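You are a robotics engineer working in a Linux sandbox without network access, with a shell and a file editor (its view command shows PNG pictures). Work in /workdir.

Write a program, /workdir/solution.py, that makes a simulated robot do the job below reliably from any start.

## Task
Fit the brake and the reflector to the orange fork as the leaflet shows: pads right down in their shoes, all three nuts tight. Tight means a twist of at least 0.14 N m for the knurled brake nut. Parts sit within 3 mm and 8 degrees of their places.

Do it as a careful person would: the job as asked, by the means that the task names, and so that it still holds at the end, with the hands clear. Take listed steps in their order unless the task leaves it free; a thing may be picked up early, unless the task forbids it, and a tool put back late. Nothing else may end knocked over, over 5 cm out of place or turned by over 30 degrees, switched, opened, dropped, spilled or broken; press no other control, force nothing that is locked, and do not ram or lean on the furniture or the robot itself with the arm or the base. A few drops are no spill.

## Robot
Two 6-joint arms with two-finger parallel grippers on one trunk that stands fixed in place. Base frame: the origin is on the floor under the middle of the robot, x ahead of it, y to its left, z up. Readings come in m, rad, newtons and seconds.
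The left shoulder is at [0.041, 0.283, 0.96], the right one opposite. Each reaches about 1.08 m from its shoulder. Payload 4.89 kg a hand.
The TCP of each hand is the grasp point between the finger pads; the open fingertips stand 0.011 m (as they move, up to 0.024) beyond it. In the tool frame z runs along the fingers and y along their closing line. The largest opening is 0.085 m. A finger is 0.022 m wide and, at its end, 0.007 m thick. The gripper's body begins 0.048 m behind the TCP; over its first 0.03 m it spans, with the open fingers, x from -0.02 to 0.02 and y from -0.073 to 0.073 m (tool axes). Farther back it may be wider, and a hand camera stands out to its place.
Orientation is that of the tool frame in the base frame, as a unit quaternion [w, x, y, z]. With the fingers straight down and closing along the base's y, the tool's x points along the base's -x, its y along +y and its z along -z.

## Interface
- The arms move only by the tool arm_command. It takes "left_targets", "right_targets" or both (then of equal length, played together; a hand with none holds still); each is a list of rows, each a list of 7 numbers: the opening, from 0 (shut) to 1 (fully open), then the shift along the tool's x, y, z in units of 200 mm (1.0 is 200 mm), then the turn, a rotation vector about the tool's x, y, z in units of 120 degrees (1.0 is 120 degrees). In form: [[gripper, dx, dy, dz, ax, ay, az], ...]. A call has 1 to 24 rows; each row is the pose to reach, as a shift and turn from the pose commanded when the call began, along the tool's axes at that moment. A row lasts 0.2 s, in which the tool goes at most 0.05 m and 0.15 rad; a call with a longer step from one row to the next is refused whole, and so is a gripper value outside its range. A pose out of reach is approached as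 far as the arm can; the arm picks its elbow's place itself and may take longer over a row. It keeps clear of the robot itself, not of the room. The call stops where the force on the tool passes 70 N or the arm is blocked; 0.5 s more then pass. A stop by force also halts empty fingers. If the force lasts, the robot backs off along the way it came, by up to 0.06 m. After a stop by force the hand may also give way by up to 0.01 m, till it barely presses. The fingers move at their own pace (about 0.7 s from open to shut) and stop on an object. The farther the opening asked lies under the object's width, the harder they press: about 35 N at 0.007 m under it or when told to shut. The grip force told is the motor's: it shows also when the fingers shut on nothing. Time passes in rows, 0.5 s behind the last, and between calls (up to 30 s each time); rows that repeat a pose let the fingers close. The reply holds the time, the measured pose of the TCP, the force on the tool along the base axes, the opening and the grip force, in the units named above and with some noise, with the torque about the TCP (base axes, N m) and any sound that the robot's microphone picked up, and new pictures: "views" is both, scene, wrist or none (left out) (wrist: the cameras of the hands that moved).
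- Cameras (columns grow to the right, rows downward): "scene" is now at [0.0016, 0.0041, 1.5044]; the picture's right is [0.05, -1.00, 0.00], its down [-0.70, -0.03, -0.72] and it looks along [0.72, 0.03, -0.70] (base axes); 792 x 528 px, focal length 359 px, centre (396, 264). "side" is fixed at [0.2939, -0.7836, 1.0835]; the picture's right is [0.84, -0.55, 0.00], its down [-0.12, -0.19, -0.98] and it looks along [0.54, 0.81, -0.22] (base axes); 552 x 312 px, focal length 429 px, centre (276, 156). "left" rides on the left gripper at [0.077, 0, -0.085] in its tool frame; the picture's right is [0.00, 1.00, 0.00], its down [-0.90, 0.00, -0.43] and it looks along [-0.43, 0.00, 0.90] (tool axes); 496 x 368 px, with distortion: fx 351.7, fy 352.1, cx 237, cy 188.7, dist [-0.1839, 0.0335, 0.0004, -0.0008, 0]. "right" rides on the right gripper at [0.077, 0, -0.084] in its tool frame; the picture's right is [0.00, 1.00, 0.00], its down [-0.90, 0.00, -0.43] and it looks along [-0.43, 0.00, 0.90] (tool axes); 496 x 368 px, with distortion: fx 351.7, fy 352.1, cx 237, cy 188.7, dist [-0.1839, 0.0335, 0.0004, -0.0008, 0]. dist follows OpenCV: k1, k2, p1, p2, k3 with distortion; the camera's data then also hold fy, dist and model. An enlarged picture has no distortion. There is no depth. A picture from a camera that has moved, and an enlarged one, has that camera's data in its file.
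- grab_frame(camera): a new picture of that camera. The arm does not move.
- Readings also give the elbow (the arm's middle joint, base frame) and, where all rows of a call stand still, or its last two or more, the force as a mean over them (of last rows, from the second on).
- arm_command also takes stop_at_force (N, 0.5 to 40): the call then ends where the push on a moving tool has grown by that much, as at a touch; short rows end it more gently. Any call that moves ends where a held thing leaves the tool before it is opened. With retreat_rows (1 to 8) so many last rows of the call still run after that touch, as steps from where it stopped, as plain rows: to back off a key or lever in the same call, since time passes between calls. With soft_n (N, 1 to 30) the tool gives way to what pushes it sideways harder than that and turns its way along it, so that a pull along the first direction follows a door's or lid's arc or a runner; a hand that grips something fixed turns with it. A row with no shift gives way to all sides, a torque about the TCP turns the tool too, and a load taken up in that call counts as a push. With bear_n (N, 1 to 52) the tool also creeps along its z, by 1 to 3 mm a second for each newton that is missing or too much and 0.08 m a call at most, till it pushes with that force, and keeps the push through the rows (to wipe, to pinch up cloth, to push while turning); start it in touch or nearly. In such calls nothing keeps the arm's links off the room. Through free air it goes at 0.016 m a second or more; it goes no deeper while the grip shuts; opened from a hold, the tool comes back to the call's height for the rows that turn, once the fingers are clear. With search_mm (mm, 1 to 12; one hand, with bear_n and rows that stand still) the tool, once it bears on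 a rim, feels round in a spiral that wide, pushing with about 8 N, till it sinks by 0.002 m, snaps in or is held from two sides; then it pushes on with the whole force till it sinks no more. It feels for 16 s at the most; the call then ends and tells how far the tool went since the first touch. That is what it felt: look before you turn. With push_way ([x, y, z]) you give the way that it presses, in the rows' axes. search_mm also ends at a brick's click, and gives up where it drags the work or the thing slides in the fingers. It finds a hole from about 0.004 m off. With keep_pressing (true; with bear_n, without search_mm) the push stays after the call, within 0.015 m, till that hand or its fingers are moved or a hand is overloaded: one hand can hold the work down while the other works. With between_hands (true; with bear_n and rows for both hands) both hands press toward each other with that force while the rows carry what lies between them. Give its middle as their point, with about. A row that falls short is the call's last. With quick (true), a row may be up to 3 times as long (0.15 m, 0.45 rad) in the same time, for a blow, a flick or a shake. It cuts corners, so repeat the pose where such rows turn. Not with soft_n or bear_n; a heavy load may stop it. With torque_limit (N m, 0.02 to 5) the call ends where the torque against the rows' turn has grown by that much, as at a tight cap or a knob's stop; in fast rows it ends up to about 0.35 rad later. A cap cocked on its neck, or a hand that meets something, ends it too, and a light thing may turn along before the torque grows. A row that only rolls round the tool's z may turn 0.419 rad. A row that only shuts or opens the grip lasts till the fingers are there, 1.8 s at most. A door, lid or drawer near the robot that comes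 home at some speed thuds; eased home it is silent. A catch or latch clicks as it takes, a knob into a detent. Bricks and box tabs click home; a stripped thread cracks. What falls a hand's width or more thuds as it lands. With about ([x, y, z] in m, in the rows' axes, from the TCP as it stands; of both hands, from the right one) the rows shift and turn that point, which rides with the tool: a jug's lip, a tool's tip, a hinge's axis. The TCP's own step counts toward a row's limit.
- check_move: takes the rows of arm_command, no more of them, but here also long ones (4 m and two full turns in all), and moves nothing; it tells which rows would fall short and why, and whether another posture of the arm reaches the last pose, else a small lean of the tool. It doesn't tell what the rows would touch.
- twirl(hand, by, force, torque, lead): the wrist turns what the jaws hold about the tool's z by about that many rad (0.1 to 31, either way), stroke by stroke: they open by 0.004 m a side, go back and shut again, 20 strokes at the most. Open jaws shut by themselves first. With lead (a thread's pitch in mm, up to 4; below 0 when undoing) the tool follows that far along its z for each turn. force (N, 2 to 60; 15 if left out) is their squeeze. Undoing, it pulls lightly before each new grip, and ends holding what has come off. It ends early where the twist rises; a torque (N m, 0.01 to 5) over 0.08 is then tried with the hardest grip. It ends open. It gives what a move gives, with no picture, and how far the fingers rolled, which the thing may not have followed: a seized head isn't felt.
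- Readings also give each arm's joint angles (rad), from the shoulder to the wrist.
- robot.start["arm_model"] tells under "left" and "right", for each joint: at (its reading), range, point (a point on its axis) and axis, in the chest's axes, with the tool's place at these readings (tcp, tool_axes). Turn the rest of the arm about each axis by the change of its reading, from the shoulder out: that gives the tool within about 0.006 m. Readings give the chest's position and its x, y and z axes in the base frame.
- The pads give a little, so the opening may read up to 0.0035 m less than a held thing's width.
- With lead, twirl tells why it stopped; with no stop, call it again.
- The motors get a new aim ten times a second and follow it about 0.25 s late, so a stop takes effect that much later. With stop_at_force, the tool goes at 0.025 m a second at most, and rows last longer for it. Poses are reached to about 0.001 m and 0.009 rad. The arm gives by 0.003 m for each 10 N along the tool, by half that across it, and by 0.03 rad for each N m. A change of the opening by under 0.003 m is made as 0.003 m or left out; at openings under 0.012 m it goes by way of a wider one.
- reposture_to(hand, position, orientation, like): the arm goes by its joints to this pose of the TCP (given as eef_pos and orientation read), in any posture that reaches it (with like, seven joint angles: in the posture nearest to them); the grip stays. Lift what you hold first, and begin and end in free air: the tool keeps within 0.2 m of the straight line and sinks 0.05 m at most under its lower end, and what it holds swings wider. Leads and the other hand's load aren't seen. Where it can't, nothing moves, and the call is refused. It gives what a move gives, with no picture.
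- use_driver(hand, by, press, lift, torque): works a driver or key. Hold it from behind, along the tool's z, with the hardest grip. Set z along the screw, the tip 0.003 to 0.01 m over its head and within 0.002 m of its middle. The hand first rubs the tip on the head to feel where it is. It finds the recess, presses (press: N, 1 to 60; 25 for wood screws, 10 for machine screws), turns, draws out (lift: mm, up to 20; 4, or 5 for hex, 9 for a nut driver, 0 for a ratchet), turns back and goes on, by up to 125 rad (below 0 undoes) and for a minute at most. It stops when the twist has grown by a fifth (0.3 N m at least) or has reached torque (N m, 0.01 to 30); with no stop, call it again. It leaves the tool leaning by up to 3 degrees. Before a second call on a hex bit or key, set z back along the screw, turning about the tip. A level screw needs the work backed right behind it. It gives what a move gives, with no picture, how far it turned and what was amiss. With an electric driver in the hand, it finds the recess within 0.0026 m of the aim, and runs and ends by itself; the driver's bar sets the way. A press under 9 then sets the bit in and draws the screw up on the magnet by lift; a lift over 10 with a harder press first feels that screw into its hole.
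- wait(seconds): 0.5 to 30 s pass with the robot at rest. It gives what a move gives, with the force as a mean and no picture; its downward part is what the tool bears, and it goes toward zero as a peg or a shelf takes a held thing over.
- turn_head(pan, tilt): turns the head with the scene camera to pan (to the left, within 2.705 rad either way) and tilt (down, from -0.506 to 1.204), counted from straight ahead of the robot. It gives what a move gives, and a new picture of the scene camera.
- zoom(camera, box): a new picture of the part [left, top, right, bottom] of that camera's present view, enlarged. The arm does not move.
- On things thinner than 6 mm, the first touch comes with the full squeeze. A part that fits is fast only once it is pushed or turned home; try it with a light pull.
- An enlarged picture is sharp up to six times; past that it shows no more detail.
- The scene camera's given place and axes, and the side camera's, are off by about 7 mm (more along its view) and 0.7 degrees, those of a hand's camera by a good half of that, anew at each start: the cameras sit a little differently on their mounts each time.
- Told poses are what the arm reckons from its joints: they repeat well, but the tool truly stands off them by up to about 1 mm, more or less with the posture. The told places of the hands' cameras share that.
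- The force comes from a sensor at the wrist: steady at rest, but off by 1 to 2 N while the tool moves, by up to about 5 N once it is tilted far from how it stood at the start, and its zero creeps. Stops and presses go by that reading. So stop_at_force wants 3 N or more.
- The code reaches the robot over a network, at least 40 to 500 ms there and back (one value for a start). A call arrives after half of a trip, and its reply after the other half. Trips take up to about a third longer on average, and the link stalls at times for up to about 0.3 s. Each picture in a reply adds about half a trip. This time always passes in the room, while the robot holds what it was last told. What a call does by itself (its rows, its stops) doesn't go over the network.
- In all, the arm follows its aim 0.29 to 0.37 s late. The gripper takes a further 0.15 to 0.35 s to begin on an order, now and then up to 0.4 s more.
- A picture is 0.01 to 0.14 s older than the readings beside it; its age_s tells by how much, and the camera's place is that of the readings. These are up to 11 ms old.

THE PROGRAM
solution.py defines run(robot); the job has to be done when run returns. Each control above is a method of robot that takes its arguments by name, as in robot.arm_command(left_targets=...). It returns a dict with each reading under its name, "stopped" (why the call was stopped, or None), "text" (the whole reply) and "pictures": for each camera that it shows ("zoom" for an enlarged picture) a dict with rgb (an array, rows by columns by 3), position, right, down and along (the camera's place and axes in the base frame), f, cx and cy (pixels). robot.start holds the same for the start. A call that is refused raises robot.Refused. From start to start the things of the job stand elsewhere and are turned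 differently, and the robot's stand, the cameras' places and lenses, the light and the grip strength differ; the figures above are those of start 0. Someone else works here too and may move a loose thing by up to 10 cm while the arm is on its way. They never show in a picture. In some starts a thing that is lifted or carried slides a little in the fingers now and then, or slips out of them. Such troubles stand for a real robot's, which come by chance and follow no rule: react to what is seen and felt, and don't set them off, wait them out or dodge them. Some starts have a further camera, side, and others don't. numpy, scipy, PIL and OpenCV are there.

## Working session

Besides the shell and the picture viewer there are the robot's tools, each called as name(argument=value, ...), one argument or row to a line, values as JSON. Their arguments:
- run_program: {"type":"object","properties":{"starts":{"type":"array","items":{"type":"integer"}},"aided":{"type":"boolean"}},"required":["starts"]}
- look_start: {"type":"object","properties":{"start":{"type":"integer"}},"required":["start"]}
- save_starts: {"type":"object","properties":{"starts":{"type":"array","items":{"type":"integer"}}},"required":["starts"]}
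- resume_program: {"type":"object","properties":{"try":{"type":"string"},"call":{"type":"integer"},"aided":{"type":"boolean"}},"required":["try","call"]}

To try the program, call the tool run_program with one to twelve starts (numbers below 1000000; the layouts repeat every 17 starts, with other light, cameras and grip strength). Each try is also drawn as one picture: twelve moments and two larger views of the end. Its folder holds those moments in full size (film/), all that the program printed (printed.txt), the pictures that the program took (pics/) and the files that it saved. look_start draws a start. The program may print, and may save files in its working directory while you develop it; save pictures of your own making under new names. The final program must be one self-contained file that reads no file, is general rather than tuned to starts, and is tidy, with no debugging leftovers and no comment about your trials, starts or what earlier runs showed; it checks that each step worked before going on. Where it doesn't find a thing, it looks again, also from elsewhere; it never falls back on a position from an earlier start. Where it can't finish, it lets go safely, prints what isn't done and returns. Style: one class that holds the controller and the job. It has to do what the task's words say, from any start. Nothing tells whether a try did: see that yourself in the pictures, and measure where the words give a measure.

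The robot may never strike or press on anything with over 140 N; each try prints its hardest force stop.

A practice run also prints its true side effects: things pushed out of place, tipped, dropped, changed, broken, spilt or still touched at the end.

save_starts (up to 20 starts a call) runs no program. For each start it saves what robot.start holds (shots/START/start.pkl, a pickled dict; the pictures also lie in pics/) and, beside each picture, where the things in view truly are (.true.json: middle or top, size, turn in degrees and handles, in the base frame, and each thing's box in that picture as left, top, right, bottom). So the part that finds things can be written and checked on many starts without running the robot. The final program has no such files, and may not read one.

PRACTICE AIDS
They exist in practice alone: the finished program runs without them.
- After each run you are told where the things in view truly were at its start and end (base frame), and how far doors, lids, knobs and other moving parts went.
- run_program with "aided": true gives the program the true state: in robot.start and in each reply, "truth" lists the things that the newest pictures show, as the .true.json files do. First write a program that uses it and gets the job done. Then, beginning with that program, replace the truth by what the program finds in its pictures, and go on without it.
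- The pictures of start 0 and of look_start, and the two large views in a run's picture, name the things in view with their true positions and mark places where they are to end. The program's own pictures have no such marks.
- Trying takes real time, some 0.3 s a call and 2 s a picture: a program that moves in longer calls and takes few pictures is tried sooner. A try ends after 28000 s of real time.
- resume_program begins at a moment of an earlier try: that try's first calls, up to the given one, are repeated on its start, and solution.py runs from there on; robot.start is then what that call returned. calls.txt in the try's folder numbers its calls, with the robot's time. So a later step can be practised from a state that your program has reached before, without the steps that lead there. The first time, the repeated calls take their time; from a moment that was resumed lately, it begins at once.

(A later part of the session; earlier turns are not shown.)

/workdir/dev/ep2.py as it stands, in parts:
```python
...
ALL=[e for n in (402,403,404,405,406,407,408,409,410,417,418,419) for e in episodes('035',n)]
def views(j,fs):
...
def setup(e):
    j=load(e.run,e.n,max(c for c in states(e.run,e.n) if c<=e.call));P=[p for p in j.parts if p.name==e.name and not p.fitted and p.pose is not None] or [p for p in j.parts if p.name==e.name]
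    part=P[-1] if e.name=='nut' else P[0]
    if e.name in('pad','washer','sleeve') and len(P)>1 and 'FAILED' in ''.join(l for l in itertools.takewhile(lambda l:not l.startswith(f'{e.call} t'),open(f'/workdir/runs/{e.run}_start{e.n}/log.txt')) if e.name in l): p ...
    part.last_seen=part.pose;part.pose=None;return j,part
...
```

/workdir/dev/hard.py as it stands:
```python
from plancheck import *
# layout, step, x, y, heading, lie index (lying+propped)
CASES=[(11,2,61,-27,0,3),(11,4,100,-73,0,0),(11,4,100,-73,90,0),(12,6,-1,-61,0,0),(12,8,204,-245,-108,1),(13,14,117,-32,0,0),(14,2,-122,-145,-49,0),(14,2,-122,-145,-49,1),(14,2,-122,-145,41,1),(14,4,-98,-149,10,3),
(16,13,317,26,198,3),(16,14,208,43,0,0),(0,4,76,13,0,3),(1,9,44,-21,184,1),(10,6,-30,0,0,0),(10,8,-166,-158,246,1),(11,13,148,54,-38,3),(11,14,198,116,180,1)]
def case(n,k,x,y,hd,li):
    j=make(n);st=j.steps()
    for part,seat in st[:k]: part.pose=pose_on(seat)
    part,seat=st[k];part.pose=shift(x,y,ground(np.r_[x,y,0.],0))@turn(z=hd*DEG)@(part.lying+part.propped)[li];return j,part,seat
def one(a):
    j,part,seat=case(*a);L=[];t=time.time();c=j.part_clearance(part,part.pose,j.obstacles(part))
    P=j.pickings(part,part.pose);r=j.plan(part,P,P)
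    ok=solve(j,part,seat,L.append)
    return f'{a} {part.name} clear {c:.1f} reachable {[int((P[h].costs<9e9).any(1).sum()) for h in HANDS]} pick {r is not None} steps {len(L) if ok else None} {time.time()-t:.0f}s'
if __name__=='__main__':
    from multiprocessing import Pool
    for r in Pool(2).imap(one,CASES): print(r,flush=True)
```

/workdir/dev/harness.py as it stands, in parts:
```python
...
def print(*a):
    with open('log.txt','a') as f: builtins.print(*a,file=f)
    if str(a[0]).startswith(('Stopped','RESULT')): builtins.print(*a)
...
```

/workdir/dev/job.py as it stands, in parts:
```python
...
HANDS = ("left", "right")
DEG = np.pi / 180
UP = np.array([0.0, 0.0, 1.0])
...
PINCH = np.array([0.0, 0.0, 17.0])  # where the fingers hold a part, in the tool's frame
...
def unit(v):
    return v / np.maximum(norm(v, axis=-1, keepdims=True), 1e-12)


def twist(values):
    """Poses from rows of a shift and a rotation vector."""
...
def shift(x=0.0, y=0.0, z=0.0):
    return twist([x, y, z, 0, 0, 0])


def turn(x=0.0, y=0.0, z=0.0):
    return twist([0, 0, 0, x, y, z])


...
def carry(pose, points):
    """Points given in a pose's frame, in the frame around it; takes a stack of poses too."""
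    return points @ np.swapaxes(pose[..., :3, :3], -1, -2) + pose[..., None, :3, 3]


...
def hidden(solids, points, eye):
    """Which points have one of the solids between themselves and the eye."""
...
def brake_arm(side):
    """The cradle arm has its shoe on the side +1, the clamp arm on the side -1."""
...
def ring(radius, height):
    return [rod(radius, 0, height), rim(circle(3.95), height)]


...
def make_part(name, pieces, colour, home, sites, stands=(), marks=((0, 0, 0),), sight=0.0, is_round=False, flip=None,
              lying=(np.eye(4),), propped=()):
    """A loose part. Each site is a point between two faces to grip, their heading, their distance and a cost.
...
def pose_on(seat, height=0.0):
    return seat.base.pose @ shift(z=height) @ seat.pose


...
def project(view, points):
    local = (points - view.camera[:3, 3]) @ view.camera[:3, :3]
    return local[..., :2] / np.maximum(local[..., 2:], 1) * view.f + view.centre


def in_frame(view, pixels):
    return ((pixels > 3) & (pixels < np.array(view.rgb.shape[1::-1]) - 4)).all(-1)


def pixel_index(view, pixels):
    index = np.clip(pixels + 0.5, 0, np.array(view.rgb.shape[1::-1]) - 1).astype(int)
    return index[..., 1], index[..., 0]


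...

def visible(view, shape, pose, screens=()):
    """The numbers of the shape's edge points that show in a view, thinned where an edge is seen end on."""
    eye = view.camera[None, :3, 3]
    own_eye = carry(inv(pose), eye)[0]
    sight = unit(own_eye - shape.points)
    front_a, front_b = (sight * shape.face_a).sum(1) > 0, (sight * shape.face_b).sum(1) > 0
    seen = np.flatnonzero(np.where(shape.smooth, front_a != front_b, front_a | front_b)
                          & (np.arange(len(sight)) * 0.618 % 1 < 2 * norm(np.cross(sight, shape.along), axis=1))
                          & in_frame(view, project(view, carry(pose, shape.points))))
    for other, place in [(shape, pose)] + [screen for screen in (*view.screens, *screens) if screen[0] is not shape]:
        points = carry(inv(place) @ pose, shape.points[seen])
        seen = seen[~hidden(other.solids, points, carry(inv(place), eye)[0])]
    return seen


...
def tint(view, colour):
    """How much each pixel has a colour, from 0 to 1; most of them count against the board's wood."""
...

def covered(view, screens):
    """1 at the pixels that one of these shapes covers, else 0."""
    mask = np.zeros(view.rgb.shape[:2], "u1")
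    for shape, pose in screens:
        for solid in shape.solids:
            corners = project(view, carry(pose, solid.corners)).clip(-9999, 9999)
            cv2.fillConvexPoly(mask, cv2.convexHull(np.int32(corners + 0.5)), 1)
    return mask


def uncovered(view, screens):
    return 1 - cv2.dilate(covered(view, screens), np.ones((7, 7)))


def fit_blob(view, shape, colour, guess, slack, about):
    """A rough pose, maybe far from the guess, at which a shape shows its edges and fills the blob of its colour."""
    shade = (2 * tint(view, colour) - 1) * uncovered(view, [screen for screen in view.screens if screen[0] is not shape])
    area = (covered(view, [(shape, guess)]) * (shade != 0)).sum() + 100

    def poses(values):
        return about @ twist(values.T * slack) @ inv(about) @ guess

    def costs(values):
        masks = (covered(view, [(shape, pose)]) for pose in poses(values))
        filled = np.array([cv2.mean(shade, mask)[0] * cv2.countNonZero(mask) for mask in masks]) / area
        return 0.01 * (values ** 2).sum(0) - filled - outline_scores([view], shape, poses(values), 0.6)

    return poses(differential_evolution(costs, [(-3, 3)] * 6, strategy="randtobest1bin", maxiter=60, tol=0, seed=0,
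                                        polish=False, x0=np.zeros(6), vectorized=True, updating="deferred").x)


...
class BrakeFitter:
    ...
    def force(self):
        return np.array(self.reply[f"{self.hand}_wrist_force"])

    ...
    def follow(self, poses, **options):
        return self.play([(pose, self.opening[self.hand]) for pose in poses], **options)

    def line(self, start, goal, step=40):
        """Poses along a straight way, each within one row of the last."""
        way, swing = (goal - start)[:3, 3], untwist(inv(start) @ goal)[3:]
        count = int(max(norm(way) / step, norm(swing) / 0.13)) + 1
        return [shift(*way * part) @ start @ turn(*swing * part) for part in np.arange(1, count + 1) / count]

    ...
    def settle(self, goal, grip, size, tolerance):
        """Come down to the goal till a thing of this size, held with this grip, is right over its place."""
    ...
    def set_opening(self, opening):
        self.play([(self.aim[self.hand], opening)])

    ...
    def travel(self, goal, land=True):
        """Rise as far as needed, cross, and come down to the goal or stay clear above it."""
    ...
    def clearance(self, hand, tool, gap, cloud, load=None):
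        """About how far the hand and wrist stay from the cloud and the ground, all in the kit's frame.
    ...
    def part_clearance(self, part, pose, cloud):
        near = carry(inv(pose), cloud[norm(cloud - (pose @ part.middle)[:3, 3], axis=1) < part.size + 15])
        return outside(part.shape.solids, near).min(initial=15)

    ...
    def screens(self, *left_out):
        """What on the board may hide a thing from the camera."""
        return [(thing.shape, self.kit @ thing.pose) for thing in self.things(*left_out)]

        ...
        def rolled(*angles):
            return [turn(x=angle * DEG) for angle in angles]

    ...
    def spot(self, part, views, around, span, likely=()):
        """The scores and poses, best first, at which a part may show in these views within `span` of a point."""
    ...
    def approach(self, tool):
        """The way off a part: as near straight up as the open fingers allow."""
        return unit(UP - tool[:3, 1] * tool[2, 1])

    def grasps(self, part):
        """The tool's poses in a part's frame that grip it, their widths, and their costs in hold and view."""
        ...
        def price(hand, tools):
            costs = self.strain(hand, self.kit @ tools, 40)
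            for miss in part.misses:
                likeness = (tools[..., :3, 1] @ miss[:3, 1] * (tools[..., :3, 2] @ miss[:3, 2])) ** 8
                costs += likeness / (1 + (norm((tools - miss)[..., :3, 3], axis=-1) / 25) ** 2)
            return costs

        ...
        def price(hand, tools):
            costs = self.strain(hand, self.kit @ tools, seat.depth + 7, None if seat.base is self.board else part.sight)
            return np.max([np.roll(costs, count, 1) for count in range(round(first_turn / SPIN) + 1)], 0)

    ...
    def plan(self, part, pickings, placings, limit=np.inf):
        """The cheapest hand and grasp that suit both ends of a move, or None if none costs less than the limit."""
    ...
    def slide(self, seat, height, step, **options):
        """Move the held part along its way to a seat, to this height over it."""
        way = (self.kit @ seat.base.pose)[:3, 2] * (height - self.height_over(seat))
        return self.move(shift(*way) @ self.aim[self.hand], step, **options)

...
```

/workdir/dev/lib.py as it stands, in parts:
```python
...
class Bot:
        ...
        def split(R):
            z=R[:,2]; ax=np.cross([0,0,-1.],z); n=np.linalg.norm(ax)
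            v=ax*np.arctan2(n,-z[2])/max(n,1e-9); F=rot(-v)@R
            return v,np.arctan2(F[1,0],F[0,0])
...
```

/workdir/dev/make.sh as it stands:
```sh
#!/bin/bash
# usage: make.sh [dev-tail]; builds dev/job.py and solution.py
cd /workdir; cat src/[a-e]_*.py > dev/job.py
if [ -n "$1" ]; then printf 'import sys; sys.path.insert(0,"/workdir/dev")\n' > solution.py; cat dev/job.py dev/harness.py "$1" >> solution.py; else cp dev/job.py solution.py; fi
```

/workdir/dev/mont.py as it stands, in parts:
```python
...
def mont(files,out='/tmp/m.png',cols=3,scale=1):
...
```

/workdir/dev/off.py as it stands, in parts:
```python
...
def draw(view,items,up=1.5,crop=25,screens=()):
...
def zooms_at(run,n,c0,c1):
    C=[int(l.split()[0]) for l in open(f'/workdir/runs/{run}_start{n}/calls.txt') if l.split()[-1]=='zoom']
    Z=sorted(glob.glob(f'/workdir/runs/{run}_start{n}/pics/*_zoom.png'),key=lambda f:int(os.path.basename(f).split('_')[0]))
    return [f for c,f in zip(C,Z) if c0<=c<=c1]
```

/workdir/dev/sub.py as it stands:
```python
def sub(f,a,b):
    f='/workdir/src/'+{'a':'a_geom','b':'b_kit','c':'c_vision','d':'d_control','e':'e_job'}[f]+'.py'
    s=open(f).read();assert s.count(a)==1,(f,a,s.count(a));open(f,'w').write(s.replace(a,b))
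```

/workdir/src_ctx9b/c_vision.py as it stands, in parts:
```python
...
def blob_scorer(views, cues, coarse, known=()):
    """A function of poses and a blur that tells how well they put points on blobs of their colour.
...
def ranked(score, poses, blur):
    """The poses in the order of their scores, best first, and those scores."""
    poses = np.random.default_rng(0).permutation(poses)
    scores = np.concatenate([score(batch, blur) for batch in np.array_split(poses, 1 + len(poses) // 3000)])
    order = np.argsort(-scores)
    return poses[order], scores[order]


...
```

```bash
cd /workdir && cp -r src src_ctx10a && cd dev && cat > e1.py <<'E'
from sub import sub
sub('b','''"""A loose part. Each site is a point between two faces to grip, their heading, their distance and a cost.
''','''"""A loose part. Each site is a frame between two faces to grip, with x across them, their distance and a cost.
''')
sub('b','''REGRIP_COST = 2
''','''REGRIP_COST, MAKESHIFT_COST = 2, 3
ALONG_Y, ALONG_Z = turn(z=np.pi / 2), turn(y=np.pi / 2)  # these lay a frame's x along another axis
''')
sub('b','''HOLDS = [(0, 4, 0.5), (0, 8, 0), (0, 14, 0), (6, 5, 0.3), (-6, 5, 0.3), (4, 7, 0.07), (-4, 7, 0.07), (8.5, 2, 1.5), (-8.5, 2, 1.5)]
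''','''HOLDS = [(0, 4, 0.5), (0, 8, 0), (0, 14, 0), (6, 5, 0.3), (-6, 5, 0.3), (4, 7, 0.07), (-4, 7, 0.07),
         (8.5, 2, 1.5), (-8.5, 2, 1.5)]
''')
sub('e','''            sites = [((0, 0, z), 0, 2 * radius, (z - levels[0]) / 100) for z in levels]
            return [make_part(name, ring(radius, height), colour, pose_on(stand), sites, stands, is_round=True,
                              flip=shift(z=height) @ turn(x=np.pi), lying=rolled(0, 90)[:1 + (height > 5)])
                    for stand in stands]

        self.arms = [make_part(name, brake_arm(side), "grey", None,
                               [((30, 20.2 * side, z), 0, 18, abs(z - 4) / 200) for z in (6, -4, 12, -14, -26)]
                               + [((0, 0, 9), (90 + off) * DEG, 23, abs(off) / 300) for off in (0, -15, 15, -30, 30, -40, 40)],
''','''            rolls = height > 5
            sites = ([(shift(z=z), 2 * radius, (z - levels[0]) / 100) for z in levels]
                     + [(shift(z=height / 2) @ ALONG_Z, height, MAKESHIFT_COST)] * rolls)
            return [make_part(name, ring(radius, height), colour, pose_on(stand), sites, stands, is_round=True,
                              flip=shift(z=height) @ turn(x=np.pi), lying=rolled(0, 90)[:1 + rolls])
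                    for stand in stands]

        self.arms = [make_part(name, brake_arm(side), "grey", None,
                               [(shift(30, 20.2 * side, z), 18, abs(z - 4) / 200) for z in (6, -4, 12, -14, -26)]
                               + [(shift(z=9) @ turn(z=(90 + off) * DEG), 23, abs(off) / 300)
                                  for off in (0, -15, 15, -30, 30, -40, 40)]
                               + [(shift(z=8) @ ALONG_Z, 16, MAKESHIFT_COST),
                                  (shift(55, side, 11.5) @ turn(z=(90 + 6 * side) * DEG), 12, MAKESHIFT_COST)],
''')
sub('e','''                               [((0, 0, z), 90 * DEG, 7.9, 0) for z in (54, 57)] + [((0, -3.5, z), 0, 12, 0.3) for z in (54, 57)],
                               slots, sight=22 * DEG, flip=shift(z=60) @ turn(y=np.pi), propped=rolled(0),
                               lying=[turn(x=90 * DEG) @ turn(z=angle * DEG) for angle in (0, 106, 180)]) for thing in pockets]
''','''                               [(shift(z=z) @ ALONG_Y, 7.9, 0) for z in (54, 57)]
                               + [(shift(0, -3.5, z), 12, 0.3 if z > 50 else MAKESHIFT_COST) for z in (54, 57, 42, 30)]
                               + [(shift(z=30) @ ALONG_Z, 60, MAKESHIFT_COST)],
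                               slots, sight=22 * DEG, flip=shift(z=60) @ turn(y=np.pi), propped=rolled(0),
                               lying=[turn(x=90 * DEG) @ turn(z=angle * DEG) for angle in (0, 106, 180)])
                     for thing in pockets]
''')
sub('e','''                                 [((29.9 + 51.7 * np.cos(angle), 50 * np.sin(angle), z), angle, 18.5, z / 20)
                                  for z in (3, 5.5) for angle in np.arange(-105, 106, 15) * DEG],
''','''                                 [(shift(29.9 + 51.7 * np.cos(angle), 50 * np.sin(angle), z) @ turn(z=angle), 18.5, z / 20)
                                  for z in (3, 5.5) for angle in np.arange(-105, 106, 15) * DEG],
''')
sub('e','''                                   [((x, 0, 5), 90 * DEG, 52, 0) for x in (42, 50)]
                                   + [((46, y, z), 0, 36, z / 20) for y in (-19, -15, 15, 19) for z in (4, 6)],
''','''                                   [(shift(x, 0, 5) @ ALONG_Y, 52, 0) for x in (42, 50)]
                                   + [(shift(46, y, z), 36, z / 20) for y in (-19, -15, 15, 19) for z in (4, 6)]
                                   + [(shift(x, 0, 1.5) @ ALONG_Y, 18, MAKESHIFT_COST) for x in (0, 12)],
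''')
sub('e','''        for point, heading, width, cost in part.sites:
            site = shift(*point) @ turn(z=heading)
''','''        for site, width, cost in part.sites:
''')
sub('c','''        view.edges = np.array([
            cv2.distanceTransform(np.uint8(~(on_edge & (np.cos(way - k * np.pi / 4) > 0.7))), cv2.DIST_L2, 3)
            for k in range(8)], "f2")
''','''        masks = (on_edge & (np.cos(way - k * np.pi / 4) > 0.7) for k in range(8))
        view.edges = np.array([cv2.distanceTransform(np.uint8(~mask), cv2.DIST_L2, 3).clip(0, 999) for mask in masks], "f2")
''')
E
python e1.py && ./make.sh dev/z2.py && time python hard.py
```

```text
(11, 2, 61, -27, 0, 3) pad clear 3.4 reachable [350, 540] pick False steps None 1s
(11, 4, 100, -73, 0, 0) pad clear -1.9 reachable [568, 1167] pick True steps 3 8s
(11, 4, 100, -73, 90, 0) pad clear 0.0 reachable [416, 1236] pick True steps 4 9s
(12, 6, -1, -61, 0, 0) washer clear 0.0 reachable [308, 302] pick False steps None 10s
(12, 8, 204, -245, -108, 1) sleeve clear 15.0 reachable [936, 936] pick True steps 2 46s
(13, 14, 117, -32, 0, 0) nut clear 15.0 reachable [738, 756] pick False steps None 30s
(14, 2, -122, -145, -49, 0) pad clear 4.9 reachable [1260, 792] pick False steps None 5s
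(14, 2, -122, -145, -49, 1) pad clear 4.6 reachable [1248, 69] pick False steps None 2s
(14, 2, -122, -145, 41, 1) pad clear -0.2 reachable [1320, 530] pick True steps 3 9s
(14, 4, -98, -149, 10, 3) pad clear 7.6 reachable [1910, 1118] pick True steps 1 0s
(16, 13, 317, 26, 198, 3) reflector clear -0.0 reachable [0, 340] pick True steps 3 8s
(16, 14, 208, 43, 0, 0) nut clear 8.8 reachable [378, 498] pick False steps None 11s
(0, 4, 76, 13, 0, 3) pad clear 1.5 reachable [542, 986] pick True steps 1 2s
(1, 9, 44, -21, 184, 1) sleeve clear 11.8 reachable [936, 936] pick False steps None 25s
(10, 6, -30, 0, 0, 0) washer clear 15.0 reachable [308, 198] pick False steps None 9s
(10, 8, -166, -158, 246, 1) sleeve clear 2.4 reachable [936, 358] pick False steps None 20s
(11, 13, 148, 54, -38, 3) reflector clear 0.0 reachable [0, 145] pick False steps None 1s
(11, 14, 198, 116, 180, 1) nut clear 15.0 reachable [0, 230] pick False steps None 3s
real	1m46.641s
user	3m22.877s
sys	0m1.103s
```

```bash
cd /workdir/dev && grep -n "approach" ../src/*.py && cat > e2.py <<'E'
from sub import sub
sub('e','''    def approach(self, tool):
        """The way off a part: as near straight up as the open fingers allow."""
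        return unit(UP - tool[:3, 1] * tool[2, 1])
''','''    def way_out(self, tool):
        """Poses 10 mm apart that lead back along the fingers, if these are down by the fork; else just the tool's."""
        x, y, z = carry(inv(self.kit) @ tool, PINCH[None])[0]
        return [tool @ shift(z=-back) for back in range(0, 51 if abs(x) < 270 and abs(y) < 85 and z < 30 else 1, 10)]

    def way_off(self, tool):
        """The way out from a part, and five more steps as near straight up as the open fingers allow."""
        way, up = self.way_out(tool), unit(UP - tool[:3, 1] * tool[2, 1])
        return way + [shift(*rise * up) @ way[-1] for rise in range(10, 51, 10)]
''')
sub('e','''        """Choose the variant for a grasp at one end, with its clearance counted into the cost.

        The open fingers must clear the other things and the part itself, the shut ones only the former.
        """
        costs, both = end.costs[number], np.vstack([end.others, carry(end.pose, part.cloud)])
        order, end.least[number], end.chosen[number] = np.argsort(costs), np.inf, None
        for index in (*order[:6], *order[6::3]):
            if costs[index] >= end.least[number]:
                break
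            tool = end.pose @ end.variants[index] @ part.grasps[number]
            room, way = np.inf, self.approach(tool)
            for back, spread, cloud in ((0, 6, both), (0, 0, end.others), (10, 6, both), (25, 6, both), (50, 6, both)):
                if room > 0.8:
                    room = min(room, self.clearance(hand, shift(*back * way) @ tool, part.widths[number] + spread, cloud))
            cost = costs[index] + 0.4 * max(0, 2.7 - room)
            if room > 0.8 and cost < end.least[number]:
''','''        """Choose the variant for a grasp at one end, with its clearance counted into the cost."""
        costs = end.costs[number]
        order, end.least[number], end.chosen[number] = np.argsort(costs), np.inf, None
        for index in (*order[:6], *order[6::3]):
            if costs[index] >= end.least[number]:
                break
            rooms = self.rooms(part, hand, end, end.pose @ end.variants[index] @ part.grasps[number], part.widths[number])
            for room in itertools.accumulate(rooms, min):
                if room <= 0.8:
                    break
            cost = costs[index] + 0.4 * max(0, 2.7 - room)
            if room > 0.8 and cost < end.least[number]:
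''')
sub('e','''    def refine(self, part, hand, end, number):
''','''    def rooms(self, part, hand, end, tool, width):
        """The clearances that a grip needs at one end of a move.

        The open fingers must clear the other things and the part itself, the shut ones only the former.
        A part that is drawn out from under the fork must clear them too.
        """
        yield self.clearance(hand, tool, width + 6, end.both)
        yield self.clearance(hand, tool, width, end.others)
        way = inv(self.kit) @ self.way_off(self.kit @ tool)
        for pose in way[1::2]:
            yield self.clearance(hand, pose, width + 6, end.both)
        for pose in way[2:] if len(self.way_out(self.kit @ tool)) > 1 else ():
            yield self.part_clearance(part, pose @ inv(tool) @ end.pose, end.others) + 2

    def refine(self, part, hand, end, number):
''')
sub('e','''        tools, ends = pose @ variants @ part.grasps[:, None], {}
        for hand in HANDS:
            costs = price(hand, tools)
            ends[hand] = Record(pose=pose, variants=variants, costs=costs, least=costs.min(1), chosen={}, others=others)
''','''        tools, both, ends = pose @ variants @ part.grasps[:, None], np.vstack([others, carry(pose, part.cloud)]), {}
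        for hand in HANDS:
            costs = price(hand, tools)
            ends[hand] = Record(pose=pose, variants=variants, costs=costs, least=costs.min(1), chosen={},
                                others=others, both=both)
''')
sub('e','''        self.travel(shift(*45 * self.approach(tool)) @ tool, land=False)
''','''        self.travel(self.way_off(tool)[-1], land=False)
''')
sub('e','''        way = self.approach(tool)
        part.misses.append(part.pose @ plan.grasp)
        self.set_opening(plan.width + 6)
        self.settle(shift(*20 * way) @ tool, inv(plan.grasp), 0, 0.7)
        goal, idle = shift(*-20 * way) @ self.aim[self.hand], self.force()
        if self.move(goal, 2.5, stop_at_force=5) and norm((self.tool(self.hand) - goal)[:3, 3]) > 2:
''','''        way = self.way_off(tool)[-4::-1]
        part.misses.append(part.pose @ plan.grasp)
        self.set_opening(plan.width + 6)
        self.settle(way[0], inv(plan.grasp), 0, 0.7)
        way, idle = self.lines(way @ inv(way[0]) @ self.aim[self.hand], 2.6), self.force()
        if self.follow(way, stop_at_force=5) and norm((self.tool(self.hand) - way[-1])[:3, 3]) > 2:
''')
sub('e','''        self.move(shift(*35 * self.approach(self.aim[self.hand])) @ self.aim[self.hand], 12)
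''','''        self.follow(self.way_off(self.aim[self.hand])[1:-1])
''')
sub('e','''        self.slide(self.origin, self.origin.depth + 15, 5)
        if not self.place''','''        self.lift()
        if not self.place''')
sub('e','''    def line_up(self, seat, spin, aside):
''','''    def lift(self):
        """Take the held part off its stand, or draw it out from under the fork, where it is not to go back."""
        way = inv(self.kit) @ self.way_out(self.aim[self.hand])
        if len(way) > 1:
            self.origin.pose = shift(*(way[-1] - way[0])[:2, 3]) @ self.origin.pose
            self.follow(self.lines(self.kit @ way, 5.1))
        else:
            self.slide(self.origin, self.origin.depth + 15, 5)

    def line_up(self, seat, spin, aside):
''')
sub('d','''    def move(self, goal, step=40, **options):
''','''    def lines(self, stops, step):
        return [pose for a, b in zip(stops, stops[1:]) if abs(a - b).max() > 1e-3 for pose in self.line(a, b, step)]

    def move(self, goal, step=40, **options):
''')
sub('d','''            between = [pose for a, b in zip(poses, poses[1:]) for pose in self.line(a, b, 12)]
            if self.kit is None or all(self.clearance(self.hand, inv(self.kit) @ pose, gap, cloud, self.load) > room
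                                       for pose in between):
                break
        stops = [start, *poses] + [goal] * land
        self.follow([pose for a, b in zip(stops, stops[1:]) if abs(a - b).max() > 1e-3 for pose in self.line(a, b, 45)])
''','''            if self.kit is None or all(self.clearance(self.hand, inv(self.kit) @ pose, gap, cloud, self.load) > room
                                       for pose in [poses[-1], *self.lines(poses, 12)]):
                break
        self.follow(self.lines([start, *poses] + [goal] * land, 45))
''')
E
python e2.py && ./make.sh dev/z2.py && time python hard.py
```

```text
../src/e_job.py:193:    def approach(self, tool):
../src/e_job.py:260:            room, way = np.inf, self.approach(tool)
../src/e_job.py:418:        self.travel(shift(*45 * self.approach(tool)) @ tool, land=False)
../src/e_job.py:429:        way = self.approach(tool)
../src/e_job.py:569:        self.move(shift(*35 * self.approach(self.aim[self.hand])) @ self.aim[self.hand], 12)
(11, 2, 61, -27, 0, 3) pad clear 3.4 reachable [350, 540] pick False steps None 1s
(11, 4, 100, -73, 0, 0) pad clear -1.9 reachable [568, 1167] pick True steps 3 8s
(11, 4, 100, -73, 90, 0) pad clear 0.0 reachable [416, 1236] pick True steps 4 9s
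(12, 6, -1, -61, 0, 0) washer clear 0.0 reachable [308, 302] pick True steps 1 9s
(12, 8, 204, -245, -108, 1) sleeve clear 15.0 reachable [936, 936] pick True steps 2 44s
(13, 14, 117, -32, 0, 0) nut clear 15.0 reachable [738, 756] pick True steps 1 10s
(14, 2, -122, -145, -49, 0) pad clear 4.9 reachable [1260, 792] pick False steps None 4s
(14, 2, -122, -145, -49, 1) pad clear 4.6 reachable [1248, 69] pick False steps None 2s
(14, 2, -122, -145, 41, 1) pad clear -0.2 reachable [1320, 530] pick True steps 3 9s
(14, 4, -98, -149, 10, 3) pad clear 7.6 reachable [1910, 1118] pick True steps 1 0s
(16, 13, 317, 26, 198, 3) reflector clear -0.0 reachable [0, 340] pick True steps 3 8s
(16, 14, 208, 43, 0, 0) nut clear 8.8 reachable [378, 498] pick False steps None 10s
(0, 4, 76, 13, 0, 3) pad clear 1.5 reachable [542, 986] pick True steps 1 2s
(1, 9, 44, -21, 184, 1) sleeve clear 11.8 reachable [936, 936] pick False steps None 24s
(10, 6, -30, 0, 0, 0) washer clear 15.0 reachable [308, 198] pick False steps None 8s
(10, 8, -166, -158, 246, 1) sleeve clear 2.4 reachable [936, 358] pick False steps None 19s
(11, 13, 148, 54, -38, 3) reflector clear 0.0 reachable [0, 145] pick False steps None 1s
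(11, 14, 198, 116, 180, 1) nut clear 15.0 reachable [0, 230] pick False steps None 4s
real	1m32.939s
user	2m57.384s
sys	0m0.909s
```

```bash
cd /workdir/dev && cat > e3.py <<'E'
from sub import sub
sub('e','''[(shift(z=height / 2) @ ALONG_Z, height, MAKESHIFT_COST)]''','''[(shift(radius - 3, 0, height / 2) @ ALONG_Z, height, MAKESHIFT_COST)]''')
sub('e','''                               + [(shift(z=30) @ ALONG_Z, 60, MAKESHIFT_COST)],
''','''                               + [(shift(z=30) @ ALONG_Z, 60, MAKESHIFT_COST)]
                               + [(shift(0, -2.4, z), 11.5, MAKESHIFT_COST + 1) for z in (50, 35)],
''')
E
python e3.py && ./make.sh dev/z2.py && sed -i 's/for r in Pool(2).imap(one,CASES)/for r in Pool(2).imap(one,[CASES[int(i)] for i in sys.argv[1:]] or CASES)/' hard.py && time python hard.py 4 6 7 11 13 15; time python dropcheck.py 0,12 2,6,8,10,13,14 8
```

```text
(12, 8, 204, -245, -108, 1) sleeve clear 15.0 reachable [936, 936] pick True steps 2 30s
(14, 2, -122, -145, -49, 0) pad clear 4.9 reachable [1764, 1132] pick True steps 2 9s
(14, 2, -122, -145, -49, 1) pad clear 4.6 reachable [1248, 69] pick False steps None 2s
(16, 14, 208, 43, 0, 0) nut clear 8.8 reachable [378, 498] pick False steps None 11s
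(1, 9, 44, -21, 184, 1) sleeve clear 11.8 reachable [936, 936] pick False steps None 24s
(10, 8, -166, -158, 246, 1) sleeve clear 2.4 reachable [936, 358] pick True steps 2 27s
(0, 2) steps [2, 2, 2] max 10s FAIL ['s1 lie1 [3, -26] hd57', 's4 lie1 [-7, 7] hd-110', 's5 lie2 [-53, -27] hd-61', 's6 lie0 [16, -15] hd142', 's7 lie1 [-50, -47] hd122']
(0, 6) steps [1, 1, 1, 1, 1, 1, 1] max 7s FAIL ['s3 lie0 [-9, -13] hd83']
(0, 8) steps [1] max 13s FAIL ['s0 lie0 [-14, -19] hd77', 's1 lie1 [8, 56] hd-90', 's2 lie0 [-22, -36] hd-117', 's3 lie1 [-7, 43] hd-108', 's4 lie0 [2, -19] hd123', 's5 lie1 [-29, -25] hd161', 's7 lie1 [-9, -5] hd-138']
(0, 10) steps [2, 1, 2, 1] max 10s FAIL ['s0 lie0 [-20, -21] hd-129', 's2 lie0 [-46, -20] hd-76', 's5 lie0 [-26, 26] hd29', 's6 lie0 [-68, -17] hd-80']
(0, 13) steps [1, 3, 3, 1, 3] max 15s FAIL ['s2 lie0 [159, 3] hd177', 's5 lie3 [162, 18] hd85', 's6 lie0 [143, 11] hd-89']
(0, 14) steps [1, 1, 1, 1, 1, 1] max 23s FAIL ['s0 lie0 [125, -15] hd125', 's1 lie1 [128, -17] hd-155']
(12, 2) steps [3, 3, 3] max 9s FAIL ['s0 lie0 [42, -6] hd-136', 's2 lie2 [-6, 35] hd58', 's3 lie0 [26, -35] hd-138', 's5 lie2 [-92, -36] hd80', 's6 lie0 [6, -5] hd-158']
(12, 6) steps [1, 1, 1, 1, 1] max 5s FAIL ['s0 lie0 [-12, -42] hd-106', 's2 lie0 [-37, 7] hd73', 's4 lie0 [20, 24] hd-63']
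(12, 8) steps [1, 2] max 12s FAIL ['s0 lie0 [-44, 38] hd-118', 's1 lie1 [-6, 56] hd-60', 's3 lie1 [-52, -59] hd141', 's5 lie1 [-56, -43] hd57', 's6 lie0 [69, 40] hd-36', 's7 lie1 [-48, 15] hd93']
(12, 10) steps [2, 1, 2, 1, 1] max 5s FAIL ['s2 lie0 [-81, 3] hd140', 's4 lie0 [-19, 17] hd-6', 's7 lie0 [-2, 11] hd-8']
(12, 13) steps [1, 3, 3, 1, 3] max 8s FAIL ['s1 lie3 [141, 0] hd73', 's2 lie0 [151, 29] hd21', 's4 lie0 [114, 36] hd126']
(12, 14) steps [1, 1, 1, 1, 1] max 19s FAIL ['s4 lie0 [170, 25] hd-94', 's5 lie1 [115, -18] hd-74', 's7 lie1 [135, -38] hd-30']
real	0m58.724s
user	1m44.957s
sys	0m0.845s

real	4m35.001s
user	8m58.961s
sys	0m1.694s
```

```bash
cd /workdir/dev && cat > v2.py <<'E'
from ep2 import *
def hue(j,part,vs,P):
    r=[]
    for v in vs:
        pts=carry(j.kit@P,part.filling);px=project(v,pts);ok=in_frame(v,px)
        for sh,pl in v.screens+j.screens(part): ok&=~hidden(sh.solids,carry(inv(pl),pts),carry(inv(pl),v.camera[None,:3,3])[0])
        r.append(f'{tint(v,part.colour)[pixel_index(v,px)][ok].sum()/max(1,ok.sum()):.2f}/{ok.mean():.1f}')
    return ' '.join(r)
def one(i):
    e=ALL[i];j,part=setup(e);g=e.groups[-1];vs,p=views(j,zooms_at(e.run,e.n,g.c0,g.c1));r=j.spot(part,vs,p,12)
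    txt=f'{i} {e.n} {e.name} '+' | '.join(f'{q:.2f} {np.round((P@part.middle)[:3,3])} hue {hue(j,part,vs,P)}' for q,P in r[:1])
    return txt,[draw(v,[(part.shape,j.kit@P) for q,P in r[:1]],.55,0,j.screens(part)) for v in vs[:2]]
if __name__=='__main__':
    from multiprocessing import Pool
    I=[]
    for t,im in Pool(2).imap(one,list(map(int,sys.argv[1:]))): print(t,flush=True);I+=im
    mont(I,cols=6)
E
time python v2.py 5 7 11 50 51 117 124 140 146 13 188 202
```

```text
5 402 pad 0.57 [ 59. -27.  38.] hue 1.00/1.0 0.60/0.1 0.00/0.0 0.00/0.0
7 402 pad 0.78 [-53.  63.  15.] hue 0.00/0.0 0.00/0.0 0.00/0.0 0.10/0.2
11 402 pad 0.41 [15. 37. 37.] hue 0.07/0.3 0.05/0.5 0.34/0.1 0.03/0.3
50 404 nut 0.36 [13. 86.  6.] hue 0.00/1.0 0.00/1.0 0.00/1.0 0.66/1.0
51 404 nut 0.49 [53. 73. 10.] hue 0.07/1.0 0.75/0.9 0.04/1.0 0.00/0.5
117 408 pad 0.78 [31. 55. 12.] hue 0.63/0.3 0.36/0.3 0.00/0.0 0.00/0.0
124 408 pad 0.65 [32. 56. 17.] hue 0.61/0.3 0.00/0.0 0.00/0.0 0.39/0.3
140 409 sleeve 0.68 [-149.  -60.   14.] hue 0.59/0.2 0.00/0.0 0.00/0.0 0.03/0.5
146 410 reflector 0.57 [-162.  -59.   38.] hue 0.00/0.1 0.00/0.1 1.00/0.0 0.00/0.1
13 402 pad 0.76 [ 99. -72.   7.] hue 1.00/1.0 1.00/1.0 1.00/1.0 1.00/1.0
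188 419 reflector 0.65 [164.  42.  11.] hue 1.00/0.9 0.93/0.8 0.97/0.4 0.92/0.7
202 419 nut 0.74 [198. 117.  -0.] hue 0.83/1.0 0.74/1.0 0.80/1.0
real	0m23.833s
user	0m44.192s
sys	0m0.303s
```

View /tmp/m.png

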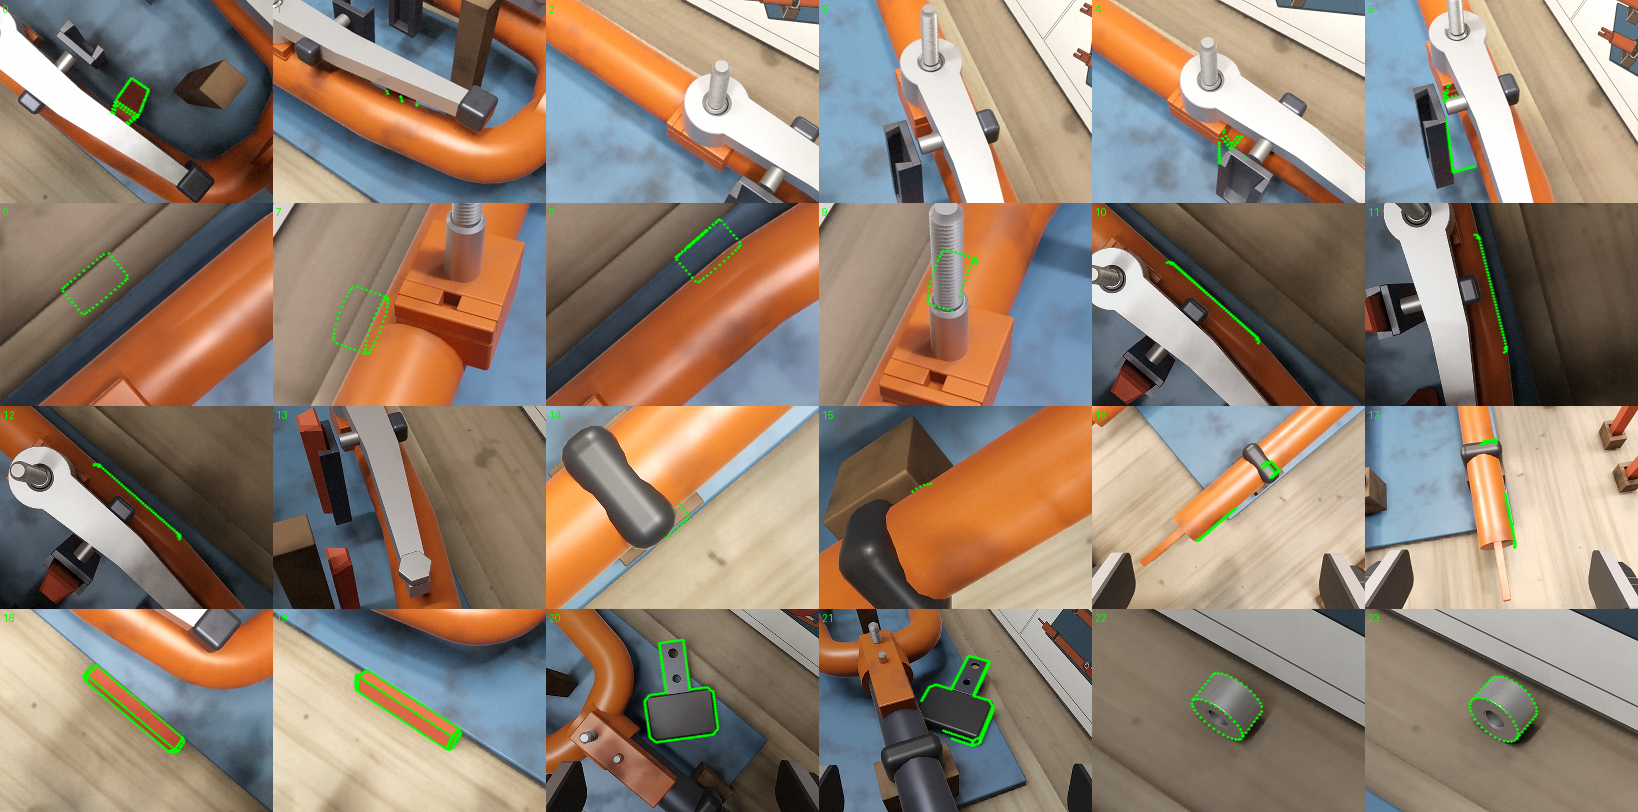

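```bash
cd /workdir/dev && cat > e4.py <<'E'
from sub import sub
sub('c','''def visible(view, shape, pose, screens=()):
    """The numbers of the shape's edge points that show in a view, thinned where an edge is seen end on."""
    eye = view.camera[None, :3, 3]
    own_eye = carry(inv(pose), eye)[0]
    sight = unit(own_eye - shape.points)
    front_a, front_b = (sight * shape.face_a).sum(1) > 0, (sight * shape.face_b).sum(1) > 0
    seen = np.flatnonzero(np.where(shape.smooth, front_a != front_b, front_a | front_b)
                          & (np.arange(len(sight)) * 0.618 % 1 < 2 * norm(np.cross(sight, shape.along), axis=1))
                          & in_frame(view, project(view, carry(pose, shape.points))))
    for other, place in [(shape, pose)] + [screen for screen in (*view.screens, *screens) if screen[0] is not shape]:
        points = carry(inv(place) @ pose, shape.points[seen])
        seen = seen[~hidden(other.solids, points, carry(inv(place), eye)[0])]
    return seen
''','''def in_sight(view, points, screens):
    """The numbers of the points that lie in a view, with none of these shapes in front of them."""
    seen = np.flatnonzero(in_frame(view, project(view, points)))
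    for shape, pose in screens:
        seen = seen[~hidden(shape.solids, carry(inv(pose), points[seen]), (inv(pose) @ view.camera)[:3, 3])]
    return seen


def other_screens(view, shape, screens=()):
    return [screen for screen in (*view.screens, *screens) if screen[0] is not shape]


def visible(view, shape, pose, screens=()):
    """The numbers of the shape's edge points that show in a view, thinned where an edge is seen end on."""
    sight = unit((inv(pose) @ view.camera)[:3, 3] - shape.points)
    front_a, front_b = (sight * shape.face_a).sum(1) > 0, (sight * shape.face_b).sum(1) > 0
    seen = np.flatnonzero(np.where(shape.smooth, front_a != front_b, front_a | front_b)
                          & (np.arange(len(sight)) * 0.618 % 1 < 2 * norm(np.cross(sight, shape.along), axis=1)))
    return seen[in_sight(view, carry(pose, shape.points[seen]), [(shape, pose), *other_screens(view, shape, screens)])]
''')
sub('c','''uncovered(view, [screen for screen in view.screens if screen[0] is not shape])''','''uncovered(view, other_screens(view, shape))''')
sub('c','''def covered(view, screens):
''','''def colour_share(views, part, pose, screens):
    """How much of a part at this pose is in sight and has its colour, from 0 to 1."""
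    points, total = carry(pose, part.filling), 0
    for view in views:
        seen = points[in_sight(view, points, other_screens(view, part.shape, screens))]
        total += tint(view, part.colour)[pixel_index(view, project(view, seen))].sum()
    return total / len(points) / len(views)


def covered(view, screens):
''')
E
python e4.py && ./make.sh dev/z2.py && cat > v3.py <<'E'
from ep2 import *
def one(i):
    e=ALL[i];j,part=setup(e);g=e.groups[-1];vs,p=views(j,zooms_at(e.run,e.n,g.c0,g.c1));r=j.spot(part,vs,p,12)
    if not r: return f'{i} none'
    w=[g for g in e.groups if g.kind=='W'][-1];ws,_=views(j,zooms_at(e.run,e.n,w.c0,w.c1))
    return f'{i}:{e.n} {e.name[:3]} '+'/'.join(f'{colour_share(v,part,j.kit@r[0][1],j.screens(part)):.2f}' for v in (vs,ws))
if __name__=='__main__':
    from multiprocessing import Pool
    I=[i for i,e in enumerate(ALL) if e.groups[-1].kind=='T' and e.groups[-1].best[1]<8 and (not i or ALL[i-1].end!='NONE')]
    print(' | '.join(Pool(2).imap(one,I)))
E
time python v3.py
```

```text
0:402 cla 0.92/0.99 | 1:402 cra 0.90/0.90 | 2:402 cra 0.88/0.89 | 3:402 cra 0.77/0.82 | 4:402 pad 0.81/0.90 | 13:402 pad 1.00/0.99 | 18:403 was 0.83/0.75 | 19:403 was 0.67/0.42 | 30:403 sle 0.89/0.79 | 42:403 was 0.48/0.67 | 43:403 was 0.36/0.36 | 44:404 ref 0.96/0.98 | 45:404 ref 0.95/0.91 | 46:404 ref 0.94/0.95 | 47:404 nut 0.70/0.85 | 48:404 nut 0.64/0.91 | 49:404 nut 0.69/0.75 | 54:405 cla 0.97/0.97 | 55:405 cra 0.81/0.84 | 56:405 cra 0.93/0.90 | 57:405 pad 1.00/0.97 | 81:406 was 0.27/0.30 | 82:406 sle 0.60/0.83 | 83:406 sle 0.60/0.77 | 84:406 was 0.50/0.30 | 85:406 was 0.45/0.36 | 86:406 was 0.49/0.43 | 87:406 was 0.52/0.42 | 88:406 was 0.52/0.42 | 89:406 was 0.53/0.43 | 90:406 was 0.52/0.43 | 91:406 sle 0.94/0.72 | 92:406 sle 0.94/0.69 | 93:407 ref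 0.97/0.94 | 94:407 ref 0.98/0.96 | 95:407 ref 0.98/0.96 | 98:407 ref 0.97/0.96 | 101:407 nut 0.82/0.84 | 102:407 nut 0.83/0.88 | 103:407 nut 0.76/0.83 | 113:408 cla 0.96/0.99 | 114:408 cra 0.97/0.94 | 115:408 pad 1.00/0.99 | 116:408 pad 0.79/0.90 | 132:409 was 0.38/0.31 | 133:409 sle 0.49/0.60 | 134:409 sle 0.91/0.63 | 135:409 was 0.25/0.27 | 136:409 was 0.29/0.30 | 137:409 was 0.31/0.31 | 138:409 was 0.24/0.03 | 139:409 was 0.22/0.31 | 142:409 sle 0.59/0.50 | 143:409 sle 0.18/0.72 | 148:410 nut 0.76/0.78 | 149:410 nut 0.87/0.95 | 150 none | 151 none | 152:417 cla 0.93/0.97 | 153:417 cra 0.90/0.94 | 154:417 cra 0.87/0.85 | 155:417 cra 0.89/0.89 | 156:417 pad 0.94/0.97 | 157:417 pad 1.00/0.93 | 158:417 pad 0.95/0.83 | 159:417 pad 0.96/0.93 | 160:417 pad 0.86/0.81 | 161:417 pad 0.99/0.99 | 162:418 was 0.46/0.37 | 163:418 was 0.28/0.26 | 164:418 was 0.29/0.36 | 165:418 was 0.21/0.24 | 175:418 sle 0.92/0.46 | 186:418 was 0.28/0.32 | 187:418 was 0.31/0.31 | 188:419 ref 0.68/0.72 | 204:419 nut 0.83/0.77 | 206:419 nut 0.76/0.71 | 210:419 nut 0.83/0.78 | 212:419 nut 0.79/0.76 | 215:419 boo 0.97/0.98
real	2m35.713s
user	5m4.113s
sys	0m2.809s
```

```bash
cd /workdir/dev && cp ../src_ctx10a/c_vision.py ../src/ && cat > e5.py <<'E'
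from sub import sub
sub('c','''        view.edges = np.array([
            cv2.distanceTransform(np.uint8(~(on_edge & (np.cos(way - k * np.pi / 4) > 0.7))), cv2.DIST_L2, 3)
            for k in range(8)], "f2")
''','''        masks = (on_edge & (np.cos(way - k * np.pi / 4) > 0.7) for k in range(8))
        view.edges = np.array([cv2.distanceTransform(np.uint8(~mask), cv2.DIST_L2, 3).clip(0, 999) for mask in masks], "f2")
''')
sub('c','''def hunt(score, poses, points, jitter, coarse, count):
''','''def tumbled(part, views, places, known, count=60000):
    """Poses at any tilt that put some of a part where, over one of the places, its colour shows from all sides."""
    lifted = np.vstack([shift(z=height) @ places for height in range(0, 111, 7)])
    cores = ranked(blob_scorer(views, [(part.colour, np.zeros((1, 3)))], 8, known), lifted, 5)[0][:30, :3, 3]
    rng, poses = np.random.default_rng(0), np.tile(np.eye(4), (count, 1, 1))
    poses[:, :3, :3] = Rotation.from_quat(rng.normal(size=(count, 4))).as_matrix()
    poses[:, :3, 3] = rng.choice(cores, count) - np.einsum("nij,nj->ni", poses[:, :3, :3], rng.choice(part.filling, count))
    return poses


def hunt(score, poses, points, jitter, coarse, count):
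''')
sub('e','''        places = twist([(around[0] + x, around[1] + y, 0, 0, 0, angle * DEG) for x in steps for y in steps
                        for angle in (range(0, 180, 30) if part.is_round else range(0, 360, 18))])
''','''        headings = twist([(0, 0, 0, 0, 0, angle * DEG) for angle in (range(0, 180, 30) if part.is_round else range(0, 360, 18))])
        places = twist([(around[0] + x, around[1] + y, 0, 0, 0, 0) for x in steps for y in steps])
''')
sub('e','''        for lie in part.lying + part.propped:
            poses = ranked(blobs, places @ lie, 5)[0][:1500]
''','''        level = ((places[:, None] @ headings @ lie).reshape(-1, 4, 4) for lie in part.lying + part.propped)
        for poses in (*level, tumbled(part, views, places, known)):
            poses = ranked(blobs, poses, 5)[0][:1500]
''')
E
python e5.py && ./make.sh dev/z2.py && cat > v4.py <<'E'
from ep2 import *
def one(a):
    i,k=a;e=ALL[i];j,part=setup(e);g=[g for g in e.groups if g.kind=='W'][k];vs,p=views(j,zooms_at(e.run,e.n,g.c0,g.c1));t=time.time();r=j.spot(part,vs,p,130)
    txt=f'{i} {e.n} {e.name} at {np.round(p)} '+' | '.join(f'{q:.2f} {np.round((P@part.middle)[:3,3])}' for q,P in r[:3])+f' {time.time()-t:.0f}s'
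    return txt,[draw(v,[(part.shape,j.kit@P) for q,P in r[:1]],.55,0,j.screens(part)) for v in vs[:2]]
if __name__=='__main__':
    from multiprocessing import Pool
    I=[]
    for t,im in Pool(2).imap(one,[tuple(map(int,(x+',0').split(',')[:2])) for x in sys.argv[1:]]): print(t,flush=True);I+=im
    mont(I,cols=6)
E
time python v4.py 53 112 150 151 215 146 146,1 5 117 50 140 30
```

```text
53 404 booster at [-132.   -1.   39.] 0.66 [-135.   -2.   65.] 4s
112 407 booster at [  6. -28.  52.] 0.58 [  1. -32.  47.] 4s
150 410 booster at [ 10. -20.  37.] 0.65 [ -1. -28.  49.] 4s
151 410 booster at [86. 19. 48.] 0.71 [81. 15. 66.] | 0.43 [76. 15. 46.] 4s
215 419 booster at [-68. -25.  34.] 0.74 [-11.  -6.  32.] | 0.43 [-18. -12.  37.] 4s
146 410 reflector at [220.   2.  47.] 0.45 [221.   2.  68.] | 0.44 [221.   1.  62.] 5s
146 410 reflector at [275. -48.  23.] 0.67 [216.  -0.  69.] | 0.36 [216.   3.  62.] 5s
5 402 pad at [ 63. -25.  48.] 0.44 [ 53. -37.  18.] 4s
117 408 pad at [81. 15. 51.] 0.60 [77. 14. 39.] | 0.56 [79. 14. 45.] | 0.45 [75. 13. 50.] 4s
50 404 nut at [122. -33.   7.] 0.72 [118. -33.  11.] 3s
140 409 sleeve at [ -19. -132.   44.] 0.47 [-141.  -61.   14.] 3s
30 403 sleeve at [118. -50.  48.] 0.41 [193.  -7.  64.] 3s
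real	0m27.204s
user	0m51.961s
sys	0m0.352s
```

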